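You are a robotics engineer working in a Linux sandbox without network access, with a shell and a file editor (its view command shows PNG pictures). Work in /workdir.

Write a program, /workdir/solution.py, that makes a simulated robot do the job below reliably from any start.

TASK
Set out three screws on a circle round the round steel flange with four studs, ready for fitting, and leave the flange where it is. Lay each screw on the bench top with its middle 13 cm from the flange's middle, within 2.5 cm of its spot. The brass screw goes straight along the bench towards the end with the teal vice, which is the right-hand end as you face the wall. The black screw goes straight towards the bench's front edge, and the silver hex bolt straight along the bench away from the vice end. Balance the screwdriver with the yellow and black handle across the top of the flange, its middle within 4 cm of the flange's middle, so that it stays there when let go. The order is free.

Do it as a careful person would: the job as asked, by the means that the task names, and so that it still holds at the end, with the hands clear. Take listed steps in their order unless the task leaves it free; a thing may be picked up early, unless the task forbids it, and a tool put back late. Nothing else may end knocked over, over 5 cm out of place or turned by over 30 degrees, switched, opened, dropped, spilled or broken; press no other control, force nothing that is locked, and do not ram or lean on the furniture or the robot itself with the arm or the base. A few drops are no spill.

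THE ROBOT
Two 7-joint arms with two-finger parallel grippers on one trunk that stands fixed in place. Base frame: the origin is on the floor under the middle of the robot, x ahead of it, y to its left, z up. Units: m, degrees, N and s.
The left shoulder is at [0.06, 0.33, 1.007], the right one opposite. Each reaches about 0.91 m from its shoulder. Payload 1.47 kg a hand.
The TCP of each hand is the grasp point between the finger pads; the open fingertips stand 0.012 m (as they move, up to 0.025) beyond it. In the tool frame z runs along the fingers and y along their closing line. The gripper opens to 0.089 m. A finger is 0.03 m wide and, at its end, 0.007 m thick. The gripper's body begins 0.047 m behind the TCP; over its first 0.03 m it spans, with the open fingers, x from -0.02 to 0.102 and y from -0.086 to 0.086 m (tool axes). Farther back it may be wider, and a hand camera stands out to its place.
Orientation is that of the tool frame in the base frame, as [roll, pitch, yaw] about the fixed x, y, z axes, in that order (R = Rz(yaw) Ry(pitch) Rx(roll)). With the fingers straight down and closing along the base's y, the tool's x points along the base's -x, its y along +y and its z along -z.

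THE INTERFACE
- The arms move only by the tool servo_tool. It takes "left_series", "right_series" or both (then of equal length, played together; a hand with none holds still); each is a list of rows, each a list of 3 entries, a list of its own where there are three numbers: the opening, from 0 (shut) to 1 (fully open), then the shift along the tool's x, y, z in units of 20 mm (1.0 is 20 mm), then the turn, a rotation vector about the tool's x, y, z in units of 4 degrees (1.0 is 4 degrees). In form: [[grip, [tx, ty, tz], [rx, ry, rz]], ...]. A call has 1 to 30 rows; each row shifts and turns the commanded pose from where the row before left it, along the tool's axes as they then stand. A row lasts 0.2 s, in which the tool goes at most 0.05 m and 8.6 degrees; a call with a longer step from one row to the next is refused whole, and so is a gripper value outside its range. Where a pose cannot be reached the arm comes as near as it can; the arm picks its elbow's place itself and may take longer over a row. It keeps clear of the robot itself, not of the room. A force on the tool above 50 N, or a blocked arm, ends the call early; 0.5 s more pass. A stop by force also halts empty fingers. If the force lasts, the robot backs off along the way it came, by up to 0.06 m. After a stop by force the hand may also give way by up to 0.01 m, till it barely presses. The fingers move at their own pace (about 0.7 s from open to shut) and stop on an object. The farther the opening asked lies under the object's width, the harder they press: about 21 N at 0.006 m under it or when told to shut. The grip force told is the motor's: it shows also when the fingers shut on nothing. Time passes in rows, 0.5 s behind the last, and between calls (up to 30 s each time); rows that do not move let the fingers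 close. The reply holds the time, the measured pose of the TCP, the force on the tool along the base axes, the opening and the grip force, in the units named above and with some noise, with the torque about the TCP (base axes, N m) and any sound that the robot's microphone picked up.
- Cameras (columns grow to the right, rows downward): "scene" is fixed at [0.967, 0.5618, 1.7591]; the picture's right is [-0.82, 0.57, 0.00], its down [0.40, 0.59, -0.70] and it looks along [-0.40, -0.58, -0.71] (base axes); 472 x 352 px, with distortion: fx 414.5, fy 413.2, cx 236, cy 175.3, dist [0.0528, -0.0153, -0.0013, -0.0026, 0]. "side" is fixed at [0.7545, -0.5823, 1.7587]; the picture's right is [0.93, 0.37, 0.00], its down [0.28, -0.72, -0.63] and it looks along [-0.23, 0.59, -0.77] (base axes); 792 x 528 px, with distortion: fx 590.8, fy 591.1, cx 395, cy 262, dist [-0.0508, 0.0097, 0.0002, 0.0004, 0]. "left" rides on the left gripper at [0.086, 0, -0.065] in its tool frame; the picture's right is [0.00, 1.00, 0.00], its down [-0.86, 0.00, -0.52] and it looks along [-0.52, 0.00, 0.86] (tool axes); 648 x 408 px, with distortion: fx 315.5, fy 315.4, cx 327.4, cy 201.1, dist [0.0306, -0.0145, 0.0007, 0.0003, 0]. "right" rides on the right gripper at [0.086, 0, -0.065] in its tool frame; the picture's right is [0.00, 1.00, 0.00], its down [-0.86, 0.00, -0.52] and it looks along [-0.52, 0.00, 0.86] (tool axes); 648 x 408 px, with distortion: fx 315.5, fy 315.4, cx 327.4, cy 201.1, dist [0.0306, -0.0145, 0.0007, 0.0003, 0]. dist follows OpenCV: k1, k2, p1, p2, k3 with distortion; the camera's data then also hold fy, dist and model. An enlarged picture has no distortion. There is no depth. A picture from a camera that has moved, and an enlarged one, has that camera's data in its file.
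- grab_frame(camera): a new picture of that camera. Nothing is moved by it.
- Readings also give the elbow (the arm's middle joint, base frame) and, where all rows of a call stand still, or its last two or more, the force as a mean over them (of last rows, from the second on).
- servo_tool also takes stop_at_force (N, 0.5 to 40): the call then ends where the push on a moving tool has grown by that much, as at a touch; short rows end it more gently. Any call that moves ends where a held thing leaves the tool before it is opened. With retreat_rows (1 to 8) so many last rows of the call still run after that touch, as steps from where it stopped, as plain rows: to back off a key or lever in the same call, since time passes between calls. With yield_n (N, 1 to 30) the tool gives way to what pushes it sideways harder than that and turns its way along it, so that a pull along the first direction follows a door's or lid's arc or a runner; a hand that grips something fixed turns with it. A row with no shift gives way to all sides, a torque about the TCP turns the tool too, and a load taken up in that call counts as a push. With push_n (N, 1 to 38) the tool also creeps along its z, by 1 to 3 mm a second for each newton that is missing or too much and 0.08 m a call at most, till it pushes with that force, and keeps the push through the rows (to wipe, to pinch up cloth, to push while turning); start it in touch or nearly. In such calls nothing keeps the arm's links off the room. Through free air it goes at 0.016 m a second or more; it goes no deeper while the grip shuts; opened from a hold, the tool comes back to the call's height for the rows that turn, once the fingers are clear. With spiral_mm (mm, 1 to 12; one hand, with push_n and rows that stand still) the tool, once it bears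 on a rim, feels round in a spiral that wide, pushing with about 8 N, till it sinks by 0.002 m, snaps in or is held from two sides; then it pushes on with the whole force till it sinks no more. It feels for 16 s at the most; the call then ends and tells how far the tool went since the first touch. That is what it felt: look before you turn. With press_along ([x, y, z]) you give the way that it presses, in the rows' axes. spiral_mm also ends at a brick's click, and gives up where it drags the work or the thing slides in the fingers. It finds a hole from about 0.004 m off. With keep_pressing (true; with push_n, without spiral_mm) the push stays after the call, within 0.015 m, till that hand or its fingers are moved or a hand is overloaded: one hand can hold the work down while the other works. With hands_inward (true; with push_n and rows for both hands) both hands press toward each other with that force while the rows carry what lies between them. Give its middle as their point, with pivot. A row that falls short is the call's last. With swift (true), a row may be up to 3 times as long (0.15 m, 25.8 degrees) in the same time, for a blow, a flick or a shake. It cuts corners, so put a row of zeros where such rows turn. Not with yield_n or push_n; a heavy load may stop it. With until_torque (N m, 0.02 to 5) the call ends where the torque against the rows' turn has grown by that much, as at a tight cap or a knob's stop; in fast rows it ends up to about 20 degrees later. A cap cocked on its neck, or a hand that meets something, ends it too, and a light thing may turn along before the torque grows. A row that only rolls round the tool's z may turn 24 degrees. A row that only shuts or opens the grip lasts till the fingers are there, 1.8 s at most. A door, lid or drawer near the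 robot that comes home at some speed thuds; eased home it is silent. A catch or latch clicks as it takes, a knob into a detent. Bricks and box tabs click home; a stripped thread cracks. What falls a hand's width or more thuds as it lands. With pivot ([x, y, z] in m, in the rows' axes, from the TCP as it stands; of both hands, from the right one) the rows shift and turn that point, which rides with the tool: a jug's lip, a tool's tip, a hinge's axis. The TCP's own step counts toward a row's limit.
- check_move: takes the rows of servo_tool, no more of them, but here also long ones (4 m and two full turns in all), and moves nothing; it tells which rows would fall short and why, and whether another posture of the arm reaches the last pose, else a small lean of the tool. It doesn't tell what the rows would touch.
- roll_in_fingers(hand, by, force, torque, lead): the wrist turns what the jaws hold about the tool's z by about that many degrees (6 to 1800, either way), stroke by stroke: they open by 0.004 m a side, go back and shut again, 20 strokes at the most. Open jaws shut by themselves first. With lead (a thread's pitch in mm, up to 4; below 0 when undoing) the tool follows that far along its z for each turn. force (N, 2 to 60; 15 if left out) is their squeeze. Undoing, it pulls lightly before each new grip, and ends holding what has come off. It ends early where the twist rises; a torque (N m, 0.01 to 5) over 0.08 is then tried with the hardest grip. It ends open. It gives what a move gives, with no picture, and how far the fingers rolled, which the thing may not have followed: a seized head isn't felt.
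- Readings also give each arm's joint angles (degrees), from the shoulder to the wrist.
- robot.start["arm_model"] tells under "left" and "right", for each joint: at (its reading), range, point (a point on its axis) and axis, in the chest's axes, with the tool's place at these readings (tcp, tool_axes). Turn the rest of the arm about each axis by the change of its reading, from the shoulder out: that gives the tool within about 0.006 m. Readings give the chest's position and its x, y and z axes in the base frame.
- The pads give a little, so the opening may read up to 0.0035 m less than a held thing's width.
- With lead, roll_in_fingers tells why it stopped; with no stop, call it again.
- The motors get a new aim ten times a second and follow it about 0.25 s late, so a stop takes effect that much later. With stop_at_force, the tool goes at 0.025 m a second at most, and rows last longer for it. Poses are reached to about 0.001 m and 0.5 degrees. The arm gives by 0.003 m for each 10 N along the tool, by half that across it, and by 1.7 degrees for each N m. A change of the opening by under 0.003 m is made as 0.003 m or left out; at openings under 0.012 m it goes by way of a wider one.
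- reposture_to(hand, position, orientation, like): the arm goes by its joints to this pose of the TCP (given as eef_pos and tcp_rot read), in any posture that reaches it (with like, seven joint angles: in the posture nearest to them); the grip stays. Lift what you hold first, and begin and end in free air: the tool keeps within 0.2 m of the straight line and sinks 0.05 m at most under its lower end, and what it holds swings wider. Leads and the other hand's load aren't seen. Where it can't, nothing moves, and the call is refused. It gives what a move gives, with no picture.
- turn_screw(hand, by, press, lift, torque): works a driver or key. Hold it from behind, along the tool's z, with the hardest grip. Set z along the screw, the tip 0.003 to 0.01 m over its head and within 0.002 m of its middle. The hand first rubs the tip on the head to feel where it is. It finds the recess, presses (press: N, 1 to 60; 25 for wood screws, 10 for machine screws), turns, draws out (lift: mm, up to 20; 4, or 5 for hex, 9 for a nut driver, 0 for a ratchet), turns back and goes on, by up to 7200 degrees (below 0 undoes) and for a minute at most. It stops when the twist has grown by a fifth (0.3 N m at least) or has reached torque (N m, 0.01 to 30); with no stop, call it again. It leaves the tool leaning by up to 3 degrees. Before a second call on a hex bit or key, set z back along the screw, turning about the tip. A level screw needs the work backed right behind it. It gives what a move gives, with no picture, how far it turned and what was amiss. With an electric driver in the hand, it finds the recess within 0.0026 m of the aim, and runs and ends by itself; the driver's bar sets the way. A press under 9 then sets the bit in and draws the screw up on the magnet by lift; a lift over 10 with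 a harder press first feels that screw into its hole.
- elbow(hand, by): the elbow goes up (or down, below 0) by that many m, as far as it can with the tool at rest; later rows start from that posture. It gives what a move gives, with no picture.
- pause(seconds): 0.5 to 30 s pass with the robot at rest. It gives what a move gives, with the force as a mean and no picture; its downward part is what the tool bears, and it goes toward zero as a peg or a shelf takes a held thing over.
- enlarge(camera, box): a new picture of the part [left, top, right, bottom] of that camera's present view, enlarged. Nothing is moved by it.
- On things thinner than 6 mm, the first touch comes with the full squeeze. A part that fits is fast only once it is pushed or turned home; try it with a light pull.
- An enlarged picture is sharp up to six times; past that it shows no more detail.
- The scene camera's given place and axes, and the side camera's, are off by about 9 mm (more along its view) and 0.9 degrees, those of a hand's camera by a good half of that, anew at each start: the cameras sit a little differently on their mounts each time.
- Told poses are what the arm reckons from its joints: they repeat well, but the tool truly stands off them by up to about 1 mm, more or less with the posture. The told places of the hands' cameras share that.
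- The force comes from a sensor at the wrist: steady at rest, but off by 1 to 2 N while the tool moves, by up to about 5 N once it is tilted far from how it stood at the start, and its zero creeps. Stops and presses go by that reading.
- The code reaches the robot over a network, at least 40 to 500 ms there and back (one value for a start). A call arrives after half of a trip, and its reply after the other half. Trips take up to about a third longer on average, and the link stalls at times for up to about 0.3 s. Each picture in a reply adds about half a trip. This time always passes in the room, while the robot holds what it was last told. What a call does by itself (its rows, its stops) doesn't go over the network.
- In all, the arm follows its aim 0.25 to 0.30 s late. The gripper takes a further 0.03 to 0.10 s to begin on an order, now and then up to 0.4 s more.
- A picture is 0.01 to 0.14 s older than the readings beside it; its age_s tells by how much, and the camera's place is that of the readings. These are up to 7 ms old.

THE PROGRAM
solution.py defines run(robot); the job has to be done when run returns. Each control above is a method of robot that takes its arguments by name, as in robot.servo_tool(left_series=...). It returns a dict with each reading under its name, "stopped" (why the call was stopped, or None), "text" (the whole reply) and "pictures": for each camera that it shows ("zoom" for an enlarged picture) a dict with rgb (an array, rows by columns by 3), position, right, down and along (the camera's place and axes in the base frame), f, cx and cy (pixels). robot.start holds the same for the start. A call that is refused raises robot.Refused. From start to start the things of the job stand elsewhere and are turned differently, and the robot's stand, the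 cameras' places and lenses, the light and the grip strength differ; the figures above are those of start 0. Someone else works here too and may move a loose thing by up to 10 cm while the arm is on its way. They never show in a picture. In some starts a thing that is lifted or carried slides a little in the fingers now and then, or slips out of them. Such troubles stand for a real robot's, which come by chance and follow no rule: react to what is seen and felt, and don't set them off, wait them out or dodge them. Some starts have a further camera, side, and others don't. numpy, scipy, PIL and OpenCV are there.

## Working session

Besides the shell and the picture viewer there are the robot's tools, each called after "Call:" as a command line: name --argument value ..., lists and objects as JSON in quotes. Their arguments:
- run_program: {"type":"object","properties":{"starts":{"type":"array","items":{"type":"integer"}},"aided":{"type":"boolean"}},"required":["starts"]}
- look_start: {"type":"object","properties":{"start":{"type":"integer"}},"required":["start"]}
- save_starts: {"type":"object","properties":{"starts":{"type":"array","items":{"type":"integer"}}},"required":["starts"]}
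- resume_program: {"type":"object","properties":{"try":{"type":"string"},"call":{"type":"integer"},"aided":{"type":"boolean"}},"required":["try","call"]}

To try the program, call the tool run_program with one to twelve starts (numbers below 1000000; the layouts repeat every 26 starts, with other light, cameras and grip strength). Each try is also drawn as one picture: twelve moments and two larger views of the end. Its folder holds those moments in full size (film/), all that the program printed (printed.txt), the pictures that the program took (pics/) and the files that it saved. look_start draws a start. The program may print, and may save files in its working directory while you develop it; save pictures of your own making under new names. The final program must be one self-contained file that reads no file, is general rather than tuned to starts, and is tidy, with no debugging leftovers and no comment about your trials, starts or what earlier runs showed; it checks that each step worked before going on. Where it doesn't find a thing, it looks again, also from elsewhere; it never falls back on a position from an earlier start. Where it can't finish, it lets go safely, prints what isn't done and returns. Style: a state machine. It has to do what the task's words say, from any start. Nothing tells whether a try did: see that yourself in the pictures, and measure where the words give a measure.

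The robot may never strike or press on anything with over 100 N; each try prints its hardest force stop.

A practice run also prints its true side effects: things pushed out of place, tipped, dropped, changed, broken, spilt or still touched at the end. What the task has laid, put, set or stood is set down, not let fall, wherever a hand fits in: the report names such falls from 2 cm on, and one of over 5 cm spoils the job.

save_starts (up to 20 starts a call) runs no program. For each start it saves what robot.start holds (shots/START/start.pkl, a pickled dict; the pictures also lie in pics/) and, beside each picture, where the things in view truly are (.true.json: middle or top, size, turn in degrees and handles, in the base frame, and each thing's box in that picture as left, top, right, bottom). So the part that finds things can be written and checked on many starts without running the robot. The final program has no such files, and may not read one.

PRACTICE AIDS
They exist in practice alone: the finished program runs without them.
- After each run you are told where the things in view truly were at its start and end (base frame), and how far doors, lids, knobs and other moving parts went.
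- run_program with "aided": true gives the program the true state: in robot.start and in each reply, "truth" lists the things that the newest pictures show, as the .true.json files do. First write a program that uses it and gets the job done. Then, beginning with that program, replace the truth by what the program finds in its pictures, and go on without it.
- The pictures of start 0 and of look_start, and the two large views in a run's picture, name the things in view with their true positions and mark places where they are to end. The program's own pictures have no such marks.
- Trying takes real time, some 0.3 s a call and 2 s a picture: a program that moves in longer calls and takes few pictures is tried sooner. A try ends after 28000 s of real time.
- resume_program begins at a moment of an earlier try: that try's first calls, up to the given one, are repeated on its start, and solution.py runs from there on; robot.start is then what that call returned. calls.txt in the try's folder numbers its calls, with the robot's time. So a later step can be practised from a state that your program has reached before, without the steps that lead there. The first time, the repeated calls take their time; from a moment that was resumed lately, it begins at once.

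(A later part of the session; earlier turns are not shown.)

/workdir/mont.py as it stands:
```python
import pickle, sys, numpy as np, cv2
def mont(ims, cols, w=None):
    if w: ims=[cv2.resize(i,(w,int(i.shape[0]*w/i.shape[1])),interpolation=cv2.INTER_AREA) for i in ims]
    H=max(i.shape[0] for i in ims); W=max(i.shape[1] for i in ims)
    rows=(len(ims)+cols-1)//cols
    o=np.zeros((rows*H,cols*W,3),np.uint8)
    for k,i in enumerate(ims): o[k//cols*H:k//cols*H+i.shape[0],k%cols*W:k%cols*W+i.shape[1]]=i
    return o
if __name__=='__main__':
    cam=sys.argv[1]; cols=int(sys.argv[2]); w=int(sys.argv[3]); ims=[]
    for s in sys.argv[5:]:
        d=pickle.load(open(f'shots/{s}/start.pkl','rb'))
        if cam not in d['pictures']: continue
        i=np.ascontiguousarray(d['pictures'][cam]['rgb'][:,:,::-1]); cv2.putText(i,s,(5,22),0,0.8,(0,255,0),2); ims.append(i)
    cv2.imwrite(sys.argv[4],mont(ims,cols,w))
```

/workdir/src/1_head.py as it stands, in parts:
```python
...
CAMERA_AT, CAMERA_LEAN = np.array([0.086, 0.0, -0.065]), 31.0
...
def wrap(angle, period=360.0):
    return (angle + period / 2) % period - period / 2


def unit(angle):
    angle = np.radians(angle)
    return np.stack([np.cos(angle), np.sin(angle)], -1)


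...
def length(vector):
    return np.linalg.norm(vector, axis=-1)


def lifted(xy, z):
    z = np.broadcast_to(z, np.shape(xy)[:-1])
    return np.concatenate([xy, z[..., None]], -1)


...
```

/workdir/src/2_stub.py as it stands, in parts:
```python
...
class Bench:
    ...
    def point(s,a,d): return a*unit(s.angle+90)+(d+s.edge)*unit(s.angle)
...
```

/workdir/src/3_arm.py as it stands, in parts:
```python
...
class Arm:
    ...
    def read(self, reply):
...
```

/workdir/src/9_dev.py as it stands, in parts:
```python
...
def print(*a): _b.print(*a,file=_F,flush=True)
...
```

```bash
cd /workdir; cat > data.py <<'E'
import pickle,glob,json,cv2,numpy as np
from mont import mont
NAMES=['brass screw','black screw','hex bolt','screwdriver','flange','tape','workbench']
def short(ts):
    o={}
    for t in ts:
        for n in NAMES:
            if n in t['name']: o[n]=t
    return o
def starts(cams=('scene','side','left','right'),which=None):
    for d in sorted(glob.glob('/workdir/shots/*'),key=lambda x:int(x.split('/')[-1])):
        s=int(d.split('/')[-1])
        if which is not None and s not in which: continue
        st=pickle.load(open(d+'/start.pkl','rb')); al={}
        for f in glob.glob(d+'/pics/*.true.json'): al.update(short(json.load(open(f))['things']))
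        for c in cams:
            if c in st['pictures']:
                yield dict(id=f's{s}',run=f's{s}',cam=c,pic=st['pictures'][c],truth=al,state='start',read=st,n=0)
def runs(pat='006_*'):
    for f in sorted(sum([glob.glob(f'/workdir/runs/{p}/log.pkl') for p in pat.split()],[])):
        run=f.split('/')[-2]
        for e in pickle.load(open(f,'rb')):
            e['pic']['rgb']=cv2.imdecode(e['pic']['rgb'],1); e['truth']=short(e['known'].values()); e['id']=run.replace('_start','_')+'#%d'%e['n']; e['run']=run
            yield e
E
cat > src/2_view.py <<'E'


# ---------------------------------------------------------------- Seeing

# Edges of a fully open finger that show against the bench, in the tool's axes, and a hull of all of it.
FINGER_OUTLINE = np.array([[0.016, 0.0515, -0.004], [0.016, 0.0515, 0.0115], [0.016, 0.0445, 0.0115],
                           [-0.016, 0.0445, 0.0115], [-0.016, 0.0445, -0.012]])
FINGER_HULL = np.array([[x, y, z] for x in (-0.018, 0.018) for y, z in
                        ((0.042, 0.014), (0.054, 0.014), (0.042, -0.05), (0.061, -0.012), (0.09, -0.05))])


class View:
    """A picture with its camera. A hand camera's place is corrected by an offset in its own axes."""

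    def __init__(self, picture, on_hand=False, offset=(0.0, 0.0, 0.0)):
        self.rgb, self.on_hand = picture["rgb"], on_hand
        self.axes = np.array([picture["right"], picture["down"], picture["along"]])
        self.told_position = np.array(picture["position"])
        self.position = self.told_position + np.dot(offset, self.axes)
        self.focal = np.array([picture["f"], picture.get("fy", picture["f"])])
        self.centre = np.array([picture["cx"], picture["cy"]])
        self.distortion = picture.get("dist", np.zeros(5))
        self.clear = np.full(self.rgb.shape[:2], 255, np.uint8)
        if on_hand:
            for side in (1, -1):
                corners = self.project(self.from_tool(FINGER_HULL * [1, side, 1]))
                cv2.fillConvexPoly(self.clear, cv2.convexHull(corners.astype(np.int32)), 0)

    def from_tool(self, points):
        lean = np.radians(CAMERA_LEAN)
        mount = np.array([[0.0, 1.0, 0.0], [-np.cos(lean), 0.0, -np.sin(lean)], [-np.sin(lean), 0.0, np.cos(lean)]])
        return self.told_position + (points - CAMERA_AT) @ mount.T @ self.axes

    def project(self, points):
        rays = (points - self.position) @ self.axes.T
        x, y = (np.clip(rays[..., i] / np.maximum(rays[..., 2], 1e-3), -1.6, 1.6) for i in (0, 1))
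        k1, k2, p1, p2, k3 = self.distortion
        r2 = x * x + y * y
        radial = 1 + r2 * (k1 + r2 * (k2 + r2 * k3))
        bent = [x * radial + 2 * p1 * x * y + p2 * (r2 + 2 * x * x), y * radial + p1 * (r2 + 2 * y * y) + 2 * p2 * x * y]
        return np.stack(bent, -1) * self.focal + self.centre

    def grain(self, point):
        """The size of a pixel at a point."""
        return length(point - self.position) / self.focal[0]

    def sample(self, points, step):
        """The log colours at a grid of points, and which of them the picture shows."""
        pixels = self.project(points).astype(np.float32)
        image = self.rgb.astype(np.float32)
        blur = 0.5 * step / self.grain(points[points.shape[0] // 2, points.shape[1] // 2])
        if blur > 0.5:
            image = cv2.GaussianBlur(image, (0, 0), min(blur, 3.0))
        colours = cv2.remap(image, pixels, None, cv2.INTER_LINEAR, borderMode=cv2.BORDER_REPLICATE)
        return np.log(colours + 10.0), cv2.remap(self.clear, pixels, None, cv2.INTER_LINEAR) > 250
E
cat > tmp/crops.py <<'E'
import sys; sys.path.insert(0,'/workdir')
from data import *
exec(''.join(open('/workdir/src/'+f).read() for f in ('1_head.py','2_view.py')))
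name=sys.argv[1]; L,W,z={'hex bolt':(0.11,0.05,0.948),'brass screw':(0.11,0.05,0.947),'black screw':(0.11,0.05,0.947),'screwdriver':(0.26,0.07,0.9555),'flange':(0.2,0.2,0.956)}[name]
ims=[]
import itertools
for e in itertools.chain(starts(('scene',),range(0,36)),runs('005* 006*')):
    if e['state'] in('carry','finish'): continue
    t=e['truth'][name]; v=View(e['pic'],e['cam'] in('left','right')); c=np.array(t['centre'][:2]); step=float(sys.argv[2])
    a,b=np.meshgrid(np.arange(-L/2,L/2,step),np.arange(-W/2,W/2,step))
    P=lifted(c+a[...,None]*unit(t['yaw'])+b[...,None]*unit(t['yaw']-90),z)
    im,ok=v.sample(P,step)
    if ok.mean()<0.9: continue
    ims.append(np.clip(np.exp(im)-10,0,255).astype(np.uint8)[...,::-1])
n=int(sys.argv[4]); print(len(ims))
if len(ims)>n: ims=[ims[i] for i in np.linspace(0,len(ims)-1,n).astype(int)]
cv2.imwrite(sys.argv[5],mont(ims,int(sys.argv[3])))
E
python3 tmp/crops.py "hex bolt" 0.001 13 143 tmp/a.png; python3 tmp/crops.py "flange" 0.0018 13 65 tmp/b.png; python3 tmp/crops.py "screwdriver" 0.0011 6 48 tmp/c.png;  python3 tmp/crops.py "brass screw" 0.001 13 65 tmp/d.png; python3 tmp/crops.py "black screw" 0.001 13 39 tmp/e.png; python3 -c "
from mont import *
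def st(fs,o):
    ims=[cv2.imread('tmp/'+f+'.png') for f in fs]; W=max(i.shape[1] for i in ims)
    cv2.imwrite(o,np.vstack([np.pad(i,((0,0),(0,W-i.shape[1]),(0,0))) for i in ims]))
st('ade','tmp/x.png'); st('bc','tmp/y.png')"
```

```text
118
143
77
132
145
```

View /workdir/tmp/x.png

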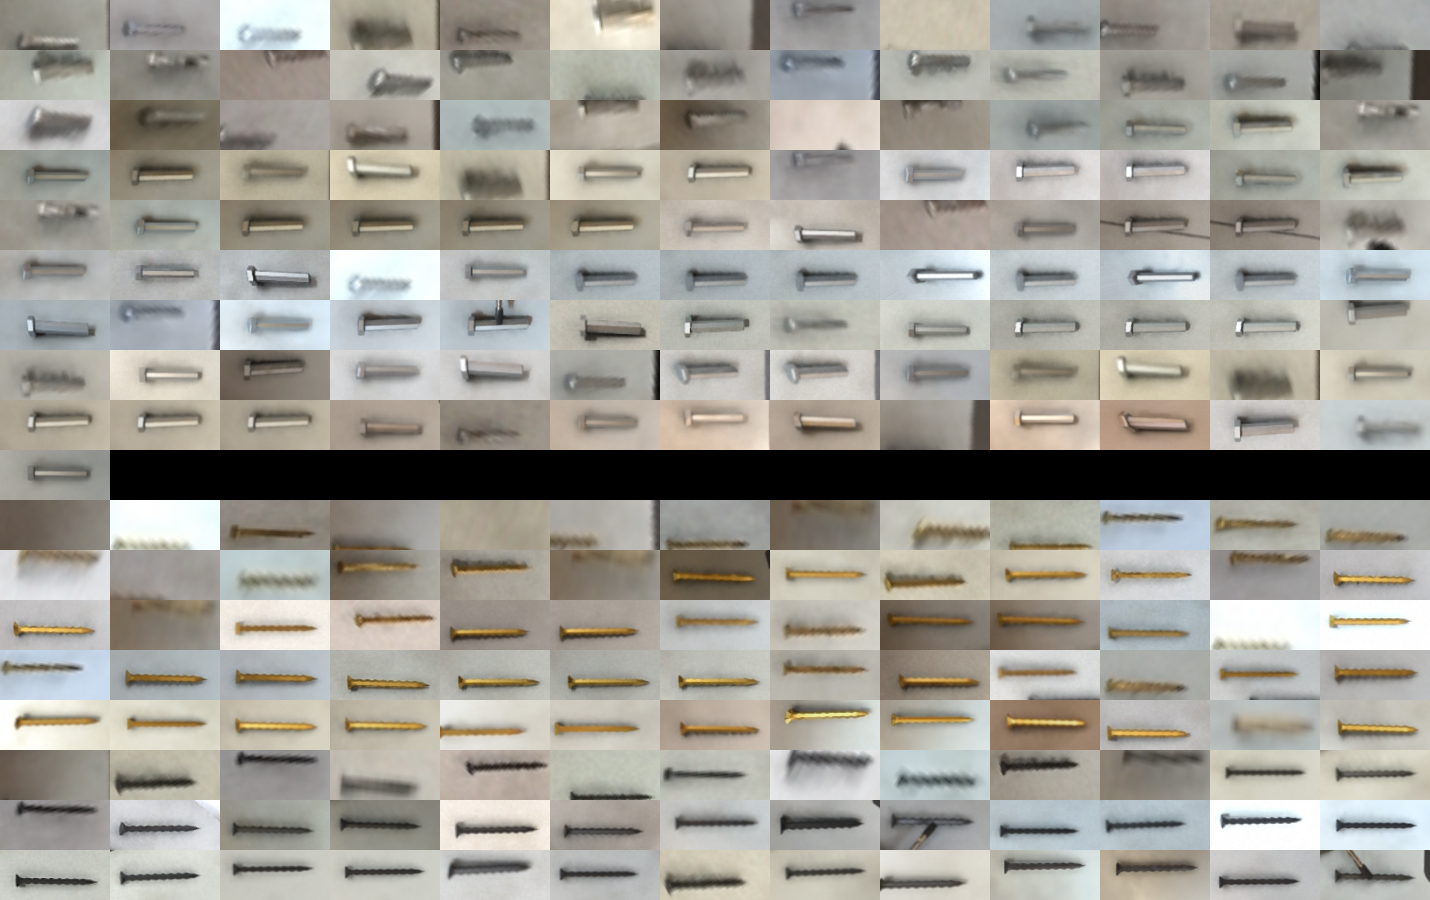

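View /workdir/tmp/y.png

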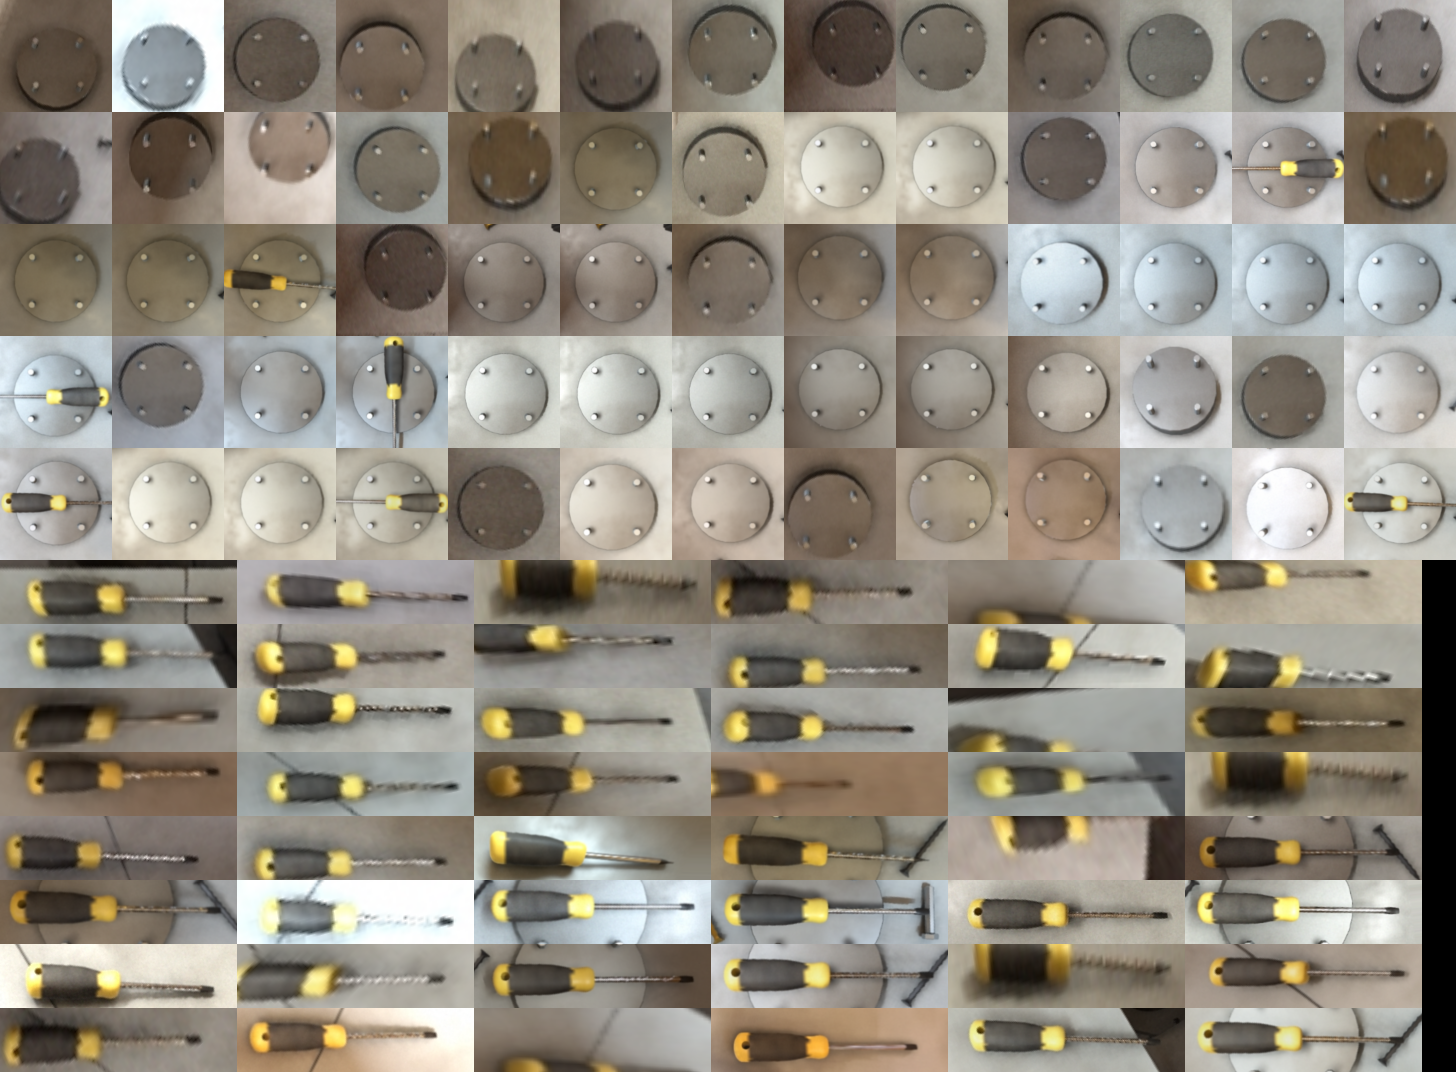

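```bash
cd /workdir; cat > src/2b_bench.py <<'E'


def grid(centre, half_size, step):
    """Points over a square of the bench; columns run along x and rows along y."""
    ticks = np.arange(-round(half_size / step), round(half_size / step) + 1) * step
    return centre + np.stack(np.meshgrid(ticks, ticks), -1)


def smooth(image, sigma):
    return cv2.GaussianBlur(image, (0, 0), sigma)


def slopes(image):
    return np.stack([cv2.Sobel(image, cv2.CV_32F, *order) / 8 for order in ((1, 0), (0, 1))], -1)


def shrunk(mask, pixels):
    return cv2.erode(mask.astype(np.uint8), np.ones((2 * pixels + 1,) * 2, np.uint8)) > 0


def camera_offset(pictures):
    """How far a hand camera sits off its told place, from where its own open fingers show."""
    view = View(pictures[0], on_hand=True)
    grey = np.mean([np.log(picture["rgb"].mean(-1) + 10.0) for picture in pictures], 0).astype(np.float32)
    parts = np.linspace(0.15, 0.85, 8)[:, None, None]
    rim = (FINGER_OUTLINE[:-1] + parts * np.diff(FINGER_OUTLINE, axis=0)).reshape(-1, 3)
    points = view.from_tool(np.stack([rim, rim * [1, -1, 1]]))
    ways = np.diff(view.project(view.from_tool(FINGER_OUTLINE)), axis=0)
    normals = np.tile(ways[:, ::-1] * [1, -1] / length(ways)[:, None], (len(parts), 1))
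    normals = np.stack([normals, normals * [-1, 1]])
    best = np.zeros(3)
    for span, sigma in ((0.014, 4.0), (0.003, 1.5), (0.0008, 1.0)):
        offsets = best + np.stack(np.meshgrid(*[np.linspace(-span, span, 15)] * 3), -1).reshape(-1, 3)
        pixels = view.project(points - (offsets @ view.axes)[:, None, None]).astype(np.float32)
        rise = cv2.remap(slopes(smooth(grey, sigma)), pixels.reshape(len(offsets), -1, 2), None, cv2.INTER_LINEAR)
        contrast = np.sum(rise * normals.reshape(-1, 2), -1) * sigma
        best = offsets[np.argmax(np.tanh(-contrast / 0.5).mean(-1))]
    return best


@dataclass
class Bench:
    """The bench top: its height, the direction that faces the wall and its front edge's distance."""
    z: float
    angle: float
    edge: float

    def depth(self, xy):
        return xy @ unit(self.angle) - self.edge

    def along(self, xy):
        return xy @ unit(self.angle + 90.0)

    def point(self, along, depth):
        return along * unit(self.angle + 90.0) + (depth + self.edge) * unit(self.angle)


def bench_height(views):
    """The height of the level plane on which pictures from above agree best, and how well."""
    step = 0.005
    points = grid(np.mean([view.position[:2] for view in views], 0), 0.7, step)
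    lowest = min(view.position[2] for view in views)

    def agreement(z):
        total, squares, count = 0.0, 0.0, 0
        for view in views:
            colours, seen = view.sample(lifted(points, z), step)
            grey, seen = colours.mean(-1), shrunk(seen, 3)
            detail = np.tanh((smooth(grey, 0.7) - smooth(grey, 2.5)) / 0.015) * seen
            total, squares, count = total + detail, squares + detail ** 2, count + seen
        return np.sum(total ** 2 - squares) / max(1.0, np.sum(squares * (count - 1)))

    heights = np.arange(lowest - 0.6, lowest - 0.2, 0.012)
    heights = heights[np.argmax([agreement(z) for z in heights])] + np.arange(-0.01, 0.011, 0.002)
    scores = [agreement(z) for z in heights]
    return heights[np.argmax(scores)], max(scores)


def front_edge(views, z):
    """The bench behind the longest straight step from dark to light on its plane, and that step's length."""
    step, reach = 0.004, 1.1
    points = grid(np.zeros(2), reach, step)
    places, rises = [], []
    for view in views:
        colours, seen = view.sample(lifted(points, z), step)
        rise = slopes(smooth(colours.mean(-1), 1.2))
        strong = shrunk(seen, 4) & (length(rise) > 0.012)
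        places.append(points[strong])
        rises.append(rise[strong] / (length(rise[strong])[:, None] + 0.04))
    places, rises = np.concatenate(places), np.concatenate(rises)
    best = (0.0, None)
    for angle in np.arange(-100.0, 100.0, 0.5):
        across, distance = rises @ unit(angle), places @ unit(angle)
        votes = np.where((np.abs(across) > 4 * np.abs(rises @ unit(angle + 90.0))) & (distance > 0.15), across, 0.0)
        profile = np.bincount((np.clip(distance, 0.0, 0.85) / step + 0.5).astype(int), votes, 256)[:int(0.8 / step)]
        profile = np.convolve(profile, [0.1, 0.25, 0.3, 0.25, 0.1], "same") * step
        if profile.max() > best[0]:
            best = (profile.max(), Bench(z, angle, np.argmax(profile) * step))
    return best[1], best[0]
E
cat > tmp/benchtest.py <<'E'
import sys,time; sys.path.insert(0,'/workdir')
from data import *
exec(''.join(open('/workdir/src/'+f).read() for f in ('1_head.py','2_view.py','2b_bench.py')))
import itertools
ims=[]; OFF={}
for run,es in itertools.groupby(runs(sys.argv[1]),lambda e:e['run']):
    es=[e for e in es if e['state']=='prepare']; views=[]; t0=time.time()
    for h in('left','right'):
        pics=[e['pic'] for e in es if e['cam']==h]; off=camera_offset(pics); OFF[run,h]=off
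        views+=[View(p,True,off) for p in pics]
        v=views[-2]; im=v.rgb[...,::-1].copy(); im[v.clear==0]=im[v.clear==0]//2+np.array([60,0,0],np.uint8)
        for s in(1,-1): cv2.polylines(im,[(v.project(v.from_tool(FINGER_OUTLINE*[1,s,1]))*16).astype(np.int32)],False,(0,255,0),1,cv2.LINE_AA,4)
        ims.append(im[220:])
    t1=time.time(); z,sc=bench_height(views); t2=time.time(); b,l=front_edge(views,z); t=es[0]['truth']['workbench']; a=wrap(t['yaw']+180)
    print(run,(OFF[run,'left']*1e3).round(1),(OFF[run,'right']*1e3).round(1),f'z {z:.4f} {sc:.2f} ang {b.angle-a:.1f} edge {np.array(t["top"][:2])@unit(a)-b.edge:.3f} len {l:.2f}  {t1-t0:.1f} {t2-t1:.1f} {time.time()-t2:.1f}s')
cv2.imwrite('tmp/a.png',mont(ims[:6],2))
E
python3 tmp/benchtest.py "005_start7 006*"
```

```text
Traceback (most recent call last):
  File "/workdir/tmp/benchtest.py", line 14, in <module>
    t1=time.time(); z,sc=bench_height(views); t2=time.time(); b,l=front_edge(views,z); t=es[0]['truth']['workbench']; a=wrap(t['yaw']+180)
                                                                                         ~~~~~~~~~~~~~~^^^^^^^^^^^^^
KeyError: 'workbench'
```

View /workdir/tmp/a.png

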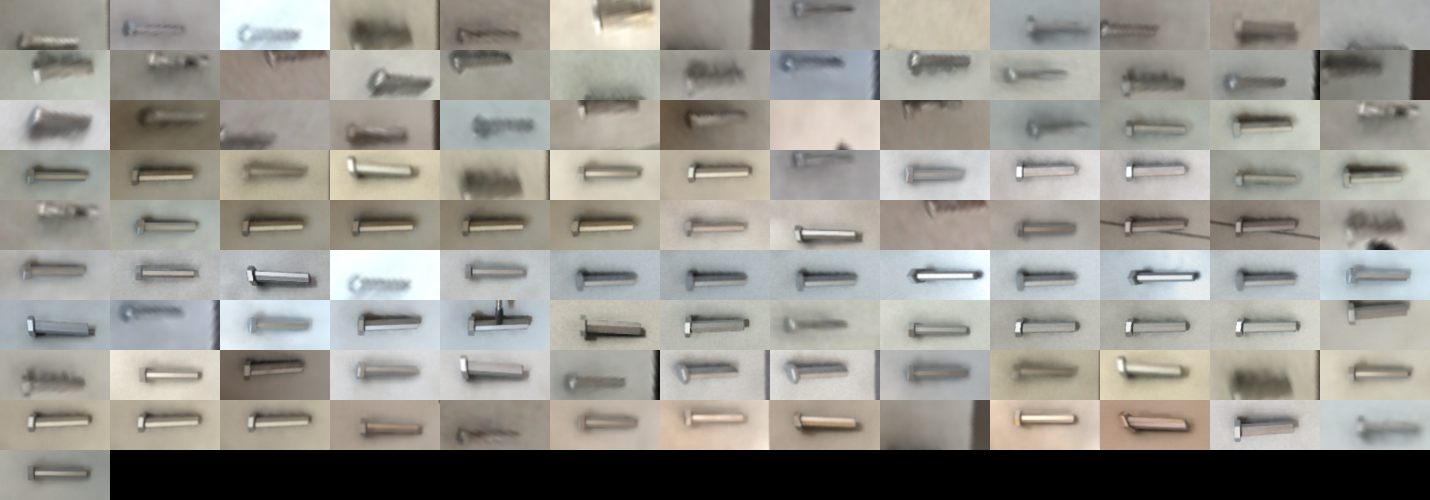

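```bash
cd /workdir; ls; ls src tmp runs; cat src/1_head.py src/2_view.py src/2b_bench.py
```

```text
data.py
edit.py
mont.py
pics
runs
shots
solution.py
src
start0
summ.py
tmp
runs:
003_start0
004_start0
005_start14
005_start3
005_start7
006_start14
006_start15
006_start19
006_start2
006_start20
006_start22
006_start23
006_start24
006_start3
006_start4
006_start6
006_start9

src:
1_head.py
2_stub.py
2_view.py
2b_bench.py
3_arm.py
4_plan.py
5_job.py
9_dev.py

tmp:
a.png
b.png
benchtest.py
c.png
crops.py
d.png
e.png
exp1.py
plantest.py
reach14.py
x.png
y.png
"""Sets out three screws round the flange and balances the screwdriver on top of it.

Lengths are in metres and angles in degrees, in the robot's base frame. A hand's pose is its TCP,
its heading (the way its camera side faces), its tilt (how far the fingers lean that way) and its
roll (how far they lean to the left of it).
"""
from dataclasses import dataclass

import cv2
import numpy as np
from scipy.spatial.transform import Rotation

UP = np.array([0.0, 0.0, 1.0])

# The job. Each screw's spot is given as a turn from the direction that faces the wall.
CIRCLE = 0.13
SPOT_TURN = {"brass screw": -90.0, "black screw": 180.0, "hex bolt": 90.0}
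SPOT_TOLERANCE, DRIVER_TOLERANCE = 0.025, 0.04
DRIVER = "screwdriver"
DRIVER_LEAD = 0.016  # its middle lies this far past the flange's, to bring the heavy handle inboard

# The flange.
FLANGE_RADIUS, FLANGE_THICK = 0.0745, 0.016
STUD_CIRCLE, STUD_RADIUS, STUD_TOP = 0.058, 0.006, 0.030

# The gripper and the arm.
FULL_OPENING = 0.089
FINGER_HALF_WIDTH, FINGER_THICK = 0.016, 0.008
WRIST_BACK, WRIST_SIDE, ARM_SPAN = 0.247, 0.076, 0.634
CAMERA_AT, CAMERA_LEAN = np.array([0.086, 0.0, -0.065]), 31.0
TILTS, ROLLS = np.arange(0.0, 55.0, 5.0), np.array([0.0, 10.0, -10.0, 20.0, -20.0, 30.0, -30.0])

# Heights over the bench.
CARRY, TRAVEL, OVERVIEW = 0.04, 0.14, 0.28


@dataclass(frozen=True)
class Kind:
    """The shape of a thing. Places on it are measured along its axis from its middle."""
    height: float     # of its axis over what it lies on
    width: float      # where it is gripped
    grip_at: float
    held: tuple       # the range of openings that read when it is gripped
    openings: tuple   # for coming down over it, roomiest first
    release: float
    tip_gap: float    # left under the fingertips when they are shut
    most_roll: float
    outline: tuple    # (from, to, radius) of each part


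SCREW = Kind(0.007, 0.008, 0.0, (0.003, 0.017), (0.036, 0.028, 0.021, 0.016), 0.020, 0.0008, 20.0,
             ((-0.036, 0.036, 0.007),))
BOLT = Kind(0.008, 0.010, 0.0, (0.005, 0.020), (0.040, 0.030, 0.024, 0.020), 0.024, 0.0008, 20.0,
            ((-0.023, 0.023, 0.008),))
TOOL = Kind(0.0155, 0.033, -0.045, (0.022, 0.039), (0.060, 0.050, 0.043), 0.044, 0.002, 30.0,
            ((-0.092, -0.012, 0.017), (0.0, 0.104, 0.004)))
KINDS = {"brass screw": SCREW, "black screw": SCREW, "hex bolt": BOLT, DRIVER: TOOL}


@dataclass
class Place:
    """Where a thing lies: its middle and the direction of its axis (a screwdriver's to the tip)."""
    xy: np.ndarray
    angle: float
    score: float = 0.0


def wrap(angle, period=360.0):
    return (angle + period / 2) % period - period / 2


def unit(angle):
    angle = np.radians(angle)
    return np.stack([np.cos(angle), np.sin(angle)], -1)


def bearing(vector):
    return np.degrees(np.arctan2(vector[..., 1], vector[..., 0]))


def length(vector):
    return np.linalg.norm(vector, axis=-1)


def lifted(xy, z):
    z = np.broadcast_to(z, np.shape(xy)[:-1])
    return np.concatenate([xy, z[..., None]], -1)


def finger_direction(heading, tilt, roll=0.0):
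    tilt, roll = np.radians(tilt), np.radians(roll)
    level = unit(heading) * np.sin(tilt)[..., None] + unit(heading + 90.0) * (np.cos(tilt) * np.sin(roll))[..., None]
    return lifted(level, -np.cos(tilt) * np.cos(roll))


def tool_axes(heading, tilt, roll=0.0):
    x, z = finger_direction(heading, tilt + 90.0, roll), finger_direction(heading, tilt, roll)
    return np.column_stack([x, np.cross(z, x), z])


def tip_length(opening):
    """How far the fingertips stand beyond the TCP; they swing forward as they shut."""
    return np.interp(opening, [0.013, 0.027, 0.044, 0.067, 0.089], [0.0245, 0.0243, 0.0229, 0.0187, 0.0115])


def tip_depth(opening, tilt, roll):
    """How far the lowest corner of a finger lies below the TCP."""
    tilt, roll = np.radians(tilt), np.radians(np.abs(roll))
    upright = tip_length(opening) * np.cos(tilt) + FINGER_HALF_WIDTH * np.sin(tilt)
    return upright * np.cos(roll) + (opening / 2 + FINGER_THICK) * np.sin(roll)


def pinch_lead(kind, tilt):
    """How far ahead of the TCP the tilted pads cross the axis of a thing that lies on the bench."""
    tilt = np.radians(np.maximum(tilt, 0.1))
    rise = kind.height - kind.tip_gap
    corner = tip_length(kind.width) * np.sin(tilt) - FINGER_HALF_WIDTH * np.cos(tilt)
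    ahead = np.minimum(rise / np.tan(tilt), 2 * FINGER_HALF_WIDTH * np.cos(tilt))
    return corner + (ahead - rise * np.tan(tilt)) / 2


def holding_tcp(kind, place, support, heading, tilt, roll):
    """Where the TCP is when the hand holds a thing that lies at a place."""
    height = kind.tip_gap + tip_depth(kind.width, tilt, roll)
    aside = (height - kind.height) * np.tan(np.radians(roll))
    xy = place.xy + kind.grip_at * unit(place.angle) \
        - pinch_lead(kind, tilt)[..., None] * unit(heading) - aside[..., None] * unit(heading + 90.0)
    return lifted(xy, support + height)


def discs(kind, place):
    """A thing's footprint as rows of x, y and radius."""
    parts = [lifted(place.xy + np.linspace(a, b, 9)[:, None] * unit(place.angle), r) for a, b, r in kind.outline]
    return np.concatenate(parts)


def clearance(own, others):
    """The least gap between two sets of discs."""
    if not len(others):
        return np.inf
    gaps = length(own[:, None, :2] - others[None, :, :2]) - own[:, None, 2] - others[None, :, 2]
    return float(gaps.min())


def finger_discs(kind, place, opening):
    """The footprint of the two fingers where they straddle a thing."""
    along, across = unit(place.angle), unit(place.angle + 90.0)
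    side = (opening + FINGER_THICK) / 2
    points = [place.xy + (kind.grip_at + s) * along + w * across
              for s in np.linspace(-0.02, 0.02, 7) for w in (-side, side)]
    return lifted(np.array(points), FINGER_THICK / 2)


# ---------------------------------------------------------------- Seeing

# Edges of a fully open finger that show against the bench, in the tool's axes, and a hull of all of it.
FINGER_OUTLINE = np.array([[0.016, 0.0515, -0.004], [0.016, 0.0515, 0.0115], [0.016, 0.0445, 0.0115],
                           [-0.016, 0.0445, 0.0115], [-0.016, 0.0445, -0.012]])
FINGER_HULL = np.array([[x, y, z] for x in (-0.018, 0.018) for y, z in
                        ((0.042, 0.014), (0.054, 0.014), (0.042, -0.05), (0.061, -0.012), (0.09, -0.05))])


class View:
    """A picture with its camera. A hand camera's place is corrected by an offset in its own axes."""

    def __init__(self, picture, on_hand=False, offset=(0.0, 0.0, 0.0)):
        self.rgb, self.on_hand = picture["rgb"], on_hand
        self.axes = np.array([picture["right"], picture["down"], picture["along"]])
        self.told_position = np.array(picture["position"])
        self.position = self.told_position + np.dot(offset, self.axes)
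        self.focal = np.array([picture["f"], picture.get("fy", picture["f"])])
        self.centre = np.array([picture["cx"], picture["cy"]])
        self.distortion = picture.get("dist", np.zeros(5))
        self.clear = np.full(self.rgb.shape[:2], 255, np.uint8)
        if on_hand:
            for side in (1, -1):
                corners = self.project(self.from_tool(FINGER_HULL * [1, side, 1]))
                cv2.fillConvexPoly(self.clear, cv2.convexHull(corners.astype(np.int32)), 0)

    def from_tool(self, points):
        lean = np.radians(CAMERA_LEAN)
        mount = np.array([[0.0, 1.0, 0.0], [-np.cos(lean), 0.0, -np.sin(lean)], [-np.sin(lean), 0.0, np.cos(lean)]])
        return self.told_position + (points - CAMERA_AT) @ mount.T @ self.axes

    def project(self, points):
        rays = (points - self.position) @ self.axes.T
        x, y = (np.clip(rays[..., i] / np.maximum(rays[..., 2], 1e-3), -1.6, 1.6) for i in (0, 1))
        k1, k2, p1, p2, k3 = self.distortion
        r2 = x * x + y * y
        radial = 1 + r2 * (k1 + r2 * (k2 + r2 * k3))
        bent = [x * radial + 2 * p1 * x * y + p2 * (r2 + 2 * x * x), y * radial + p1 * (r2 + 2 * y * y) + 2 * p2 * x * y]
        return np.stack(bent, -1) * self.focal + self.centre

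    def grain(self, point):
        """The size of a pixel at a point."""
        return length(point - self.position) / self.focal[0]

    def sample(self, points, step):
        """The log colours at a grid of points, and which of them the picture shows."""
        pixels = self.project(points).astype(np.float32)
        image = self.rgb.astype(np.float32)
        blur = 0.5 * step / self.grain(points[points.shape[0] // 2, points.shape[1] // 2])
        if blur > 0.5:
            image = cv2.GaussianBlur(image, (0, 0), min(blur, 3.0))
        colours = cv2.remap(image, pixels, None, cv2.INTER_LINEAR, borderMode=cv2.BORDER_REPLICATE)
        return np.log(colours + 10.0), cv2.remap(self.clear, pixels, None, cv2.INTER_LINEAR) > 250


def grid(centre, half_size, step):
    """Points over a square of the bench; columns run along x and rows along y."""
    ticks = np.arange(-round(half_size / step), round(half_size / step) + 1) * step
    return centre + np.stack(np.meshgrid(ticks, ticks), -1)


def smooth(image, sigma):
    return cv2.GaussianBlur(image, (0, 0), sigma)


def slopes(image):
    return np.stack([cv2.Sobel(image, cv2.CV_32F, *order) / 8 for order in ((1, 0), (0, 1))], -1)


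def shrunk(mask, pixels):
    return cv2.erode(mask.astype(np.uint8), np.ones((2 * pixels + 1,) * 2, np.uint8)) > 0


def camera_offset(pictures):
    """How far a hand camera sits off its told place, from where its own open fingers show."""
    view = View(pictures[0], on_hand=True)
    grey = np.mean([np.log(picture["rgb"].mean(-1) + 10.0) for picture in pictures], 0).astype(np.float32)
    parts = np.linspace(0.15, 0.85, 8)[:, None, None]
    rim = (FINGER_OUTLINE[:-1] + parts * np.diff(FINGER_OUTLINE, axis=0)).reshape(-1, 3)
    points = view.from_tool(np.stack([rim, rim * [1, -1, 1]]))
    ways = np.diff(view.project(view.from_tool(FINGER_OUTLINE)), axis=0)
    normals = np.tile(ways[:, ::-1] * [1, -1] / length(ways)[:, None], (len(parts), 1))
    normals = np.stack([normals, normals * [-1, 1]])
    best = np.zeros(3)
    for span, sigma in ((0.014, 4.0), (0.003, 1.5), (0.0008, 1.0)):
        offsets = best + np.stack(np.meshgrid(*[np.linspace(-span, span, 15)] * 3), -1).reshape(-1, 3)
        pixels = view.project(points - (offsets @ view.axes)[:, None, None]).astype(np.float32)
        rise = cv2.remap(slopes(smooth(grey, sigma)), pixels.reshape(len(offsets), -1, 2), None, cv2.INTER_LINEAR)
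        contrast = np.sum(rise * normals.reshape(-1, 2), -1) * sigma
        best = offsets[np.argmax(np.tanh(-contrast / 0.5).mean(-1))]
    return best


@dataclass
class Bench:
    """The bench top: its height, the direction that faces the wall and its front edge's distance."""
    z: float
    angle: float
    edge: float

    def depth(self, xy):
        return xy @ unit(self.angle) - self.edge

    def along(self, xy):
        return xy @ unit(self.angle + 90.0)

    def point(self, along, depth):
        return along * unit(self.angle + 90.0) + (depth + self.edge) * unit(self.angle)


def bench_height(views):
    """The height of the level plane on which pictures from above agree best, and how well."""
    step = 0.005
    points = grid(np.mean([view.position[:2] for view in views], 0), 0.7, step)
    lowest = min(view.position[2] for view in views)

    def agreement(z):
        total, squares, count = 0.0, 0.0, 0
        for view in views:
            colours, seen = view.sample(lifted(points, z), step)
            grey, seen = colours.mean(-1), shrunk(seen, 3)
            detail = np.tanh((smooth(grey, 0.7) - smooth(grey, 2.5)) / 0.015) * seen
            total, squares, count = total + detail, squares + detail ** 2, count + seen
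        return np.sum(total ** 2 - squares) / max(1.0, np.sum(squares * (count - 1)))

    heights = np.arange(lowest - 0.6, lowest - 0.2, 0.012)
    heights = heights[np.argmax([agreement(z) for z in heights])] + np.arange(-0.01, 0.011, 0.002)
    scores = [agreement(z) for z in heights]
    return heights[np.argmax(scores)], max(scores)


def front_edge(views, z):
    """The bench behind the longest straight step from dark to light on its plane, and that step's length."""
    step, reach = 0.004, 1.1
    points = grid(np.zeros(2), reach, step)
    places, rises = [], []
    for view in views:
        colours, seen = view.sample(lifted(points, z), step)
        rise = slopes(smooth(colours.mean(-1), 1.2))
        strong = shrunk(seen, 4) & (length(rise) > 0.012)
        places.append(points[strong])
        rises.append(rise[strong] / (length(rise[strong])[:, None] + 0.04))
    places, rises = np.concatenate(places), np.concatenate(rises)
    best = (0.0, None)
    for angle in np.arange(-100.0, 100.0, 0.5):
        across, distance = rises @ unit(angle), places @ unit(angle)
        votes = np.where((np.abs(across) > 4 * np.abs(rises @ unit(angle + 90.0))) & (distance > 0.15), across, 0.0)
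        profile = np.bincount((np.clip(distance, 0.0, 0.85) / step + 0.5).astype(int), votes, 256)[:int(0.8 / step)]
        profile = np.convolve(profile, [0.1, 0.25, 0.3, 0.25, 0.1], "same") * step
        if profile.max() > best[0]:
            best = (profile.max(), Bench(z, angle, np.argmax(profile) * step))
    return best[1], best[0]
```

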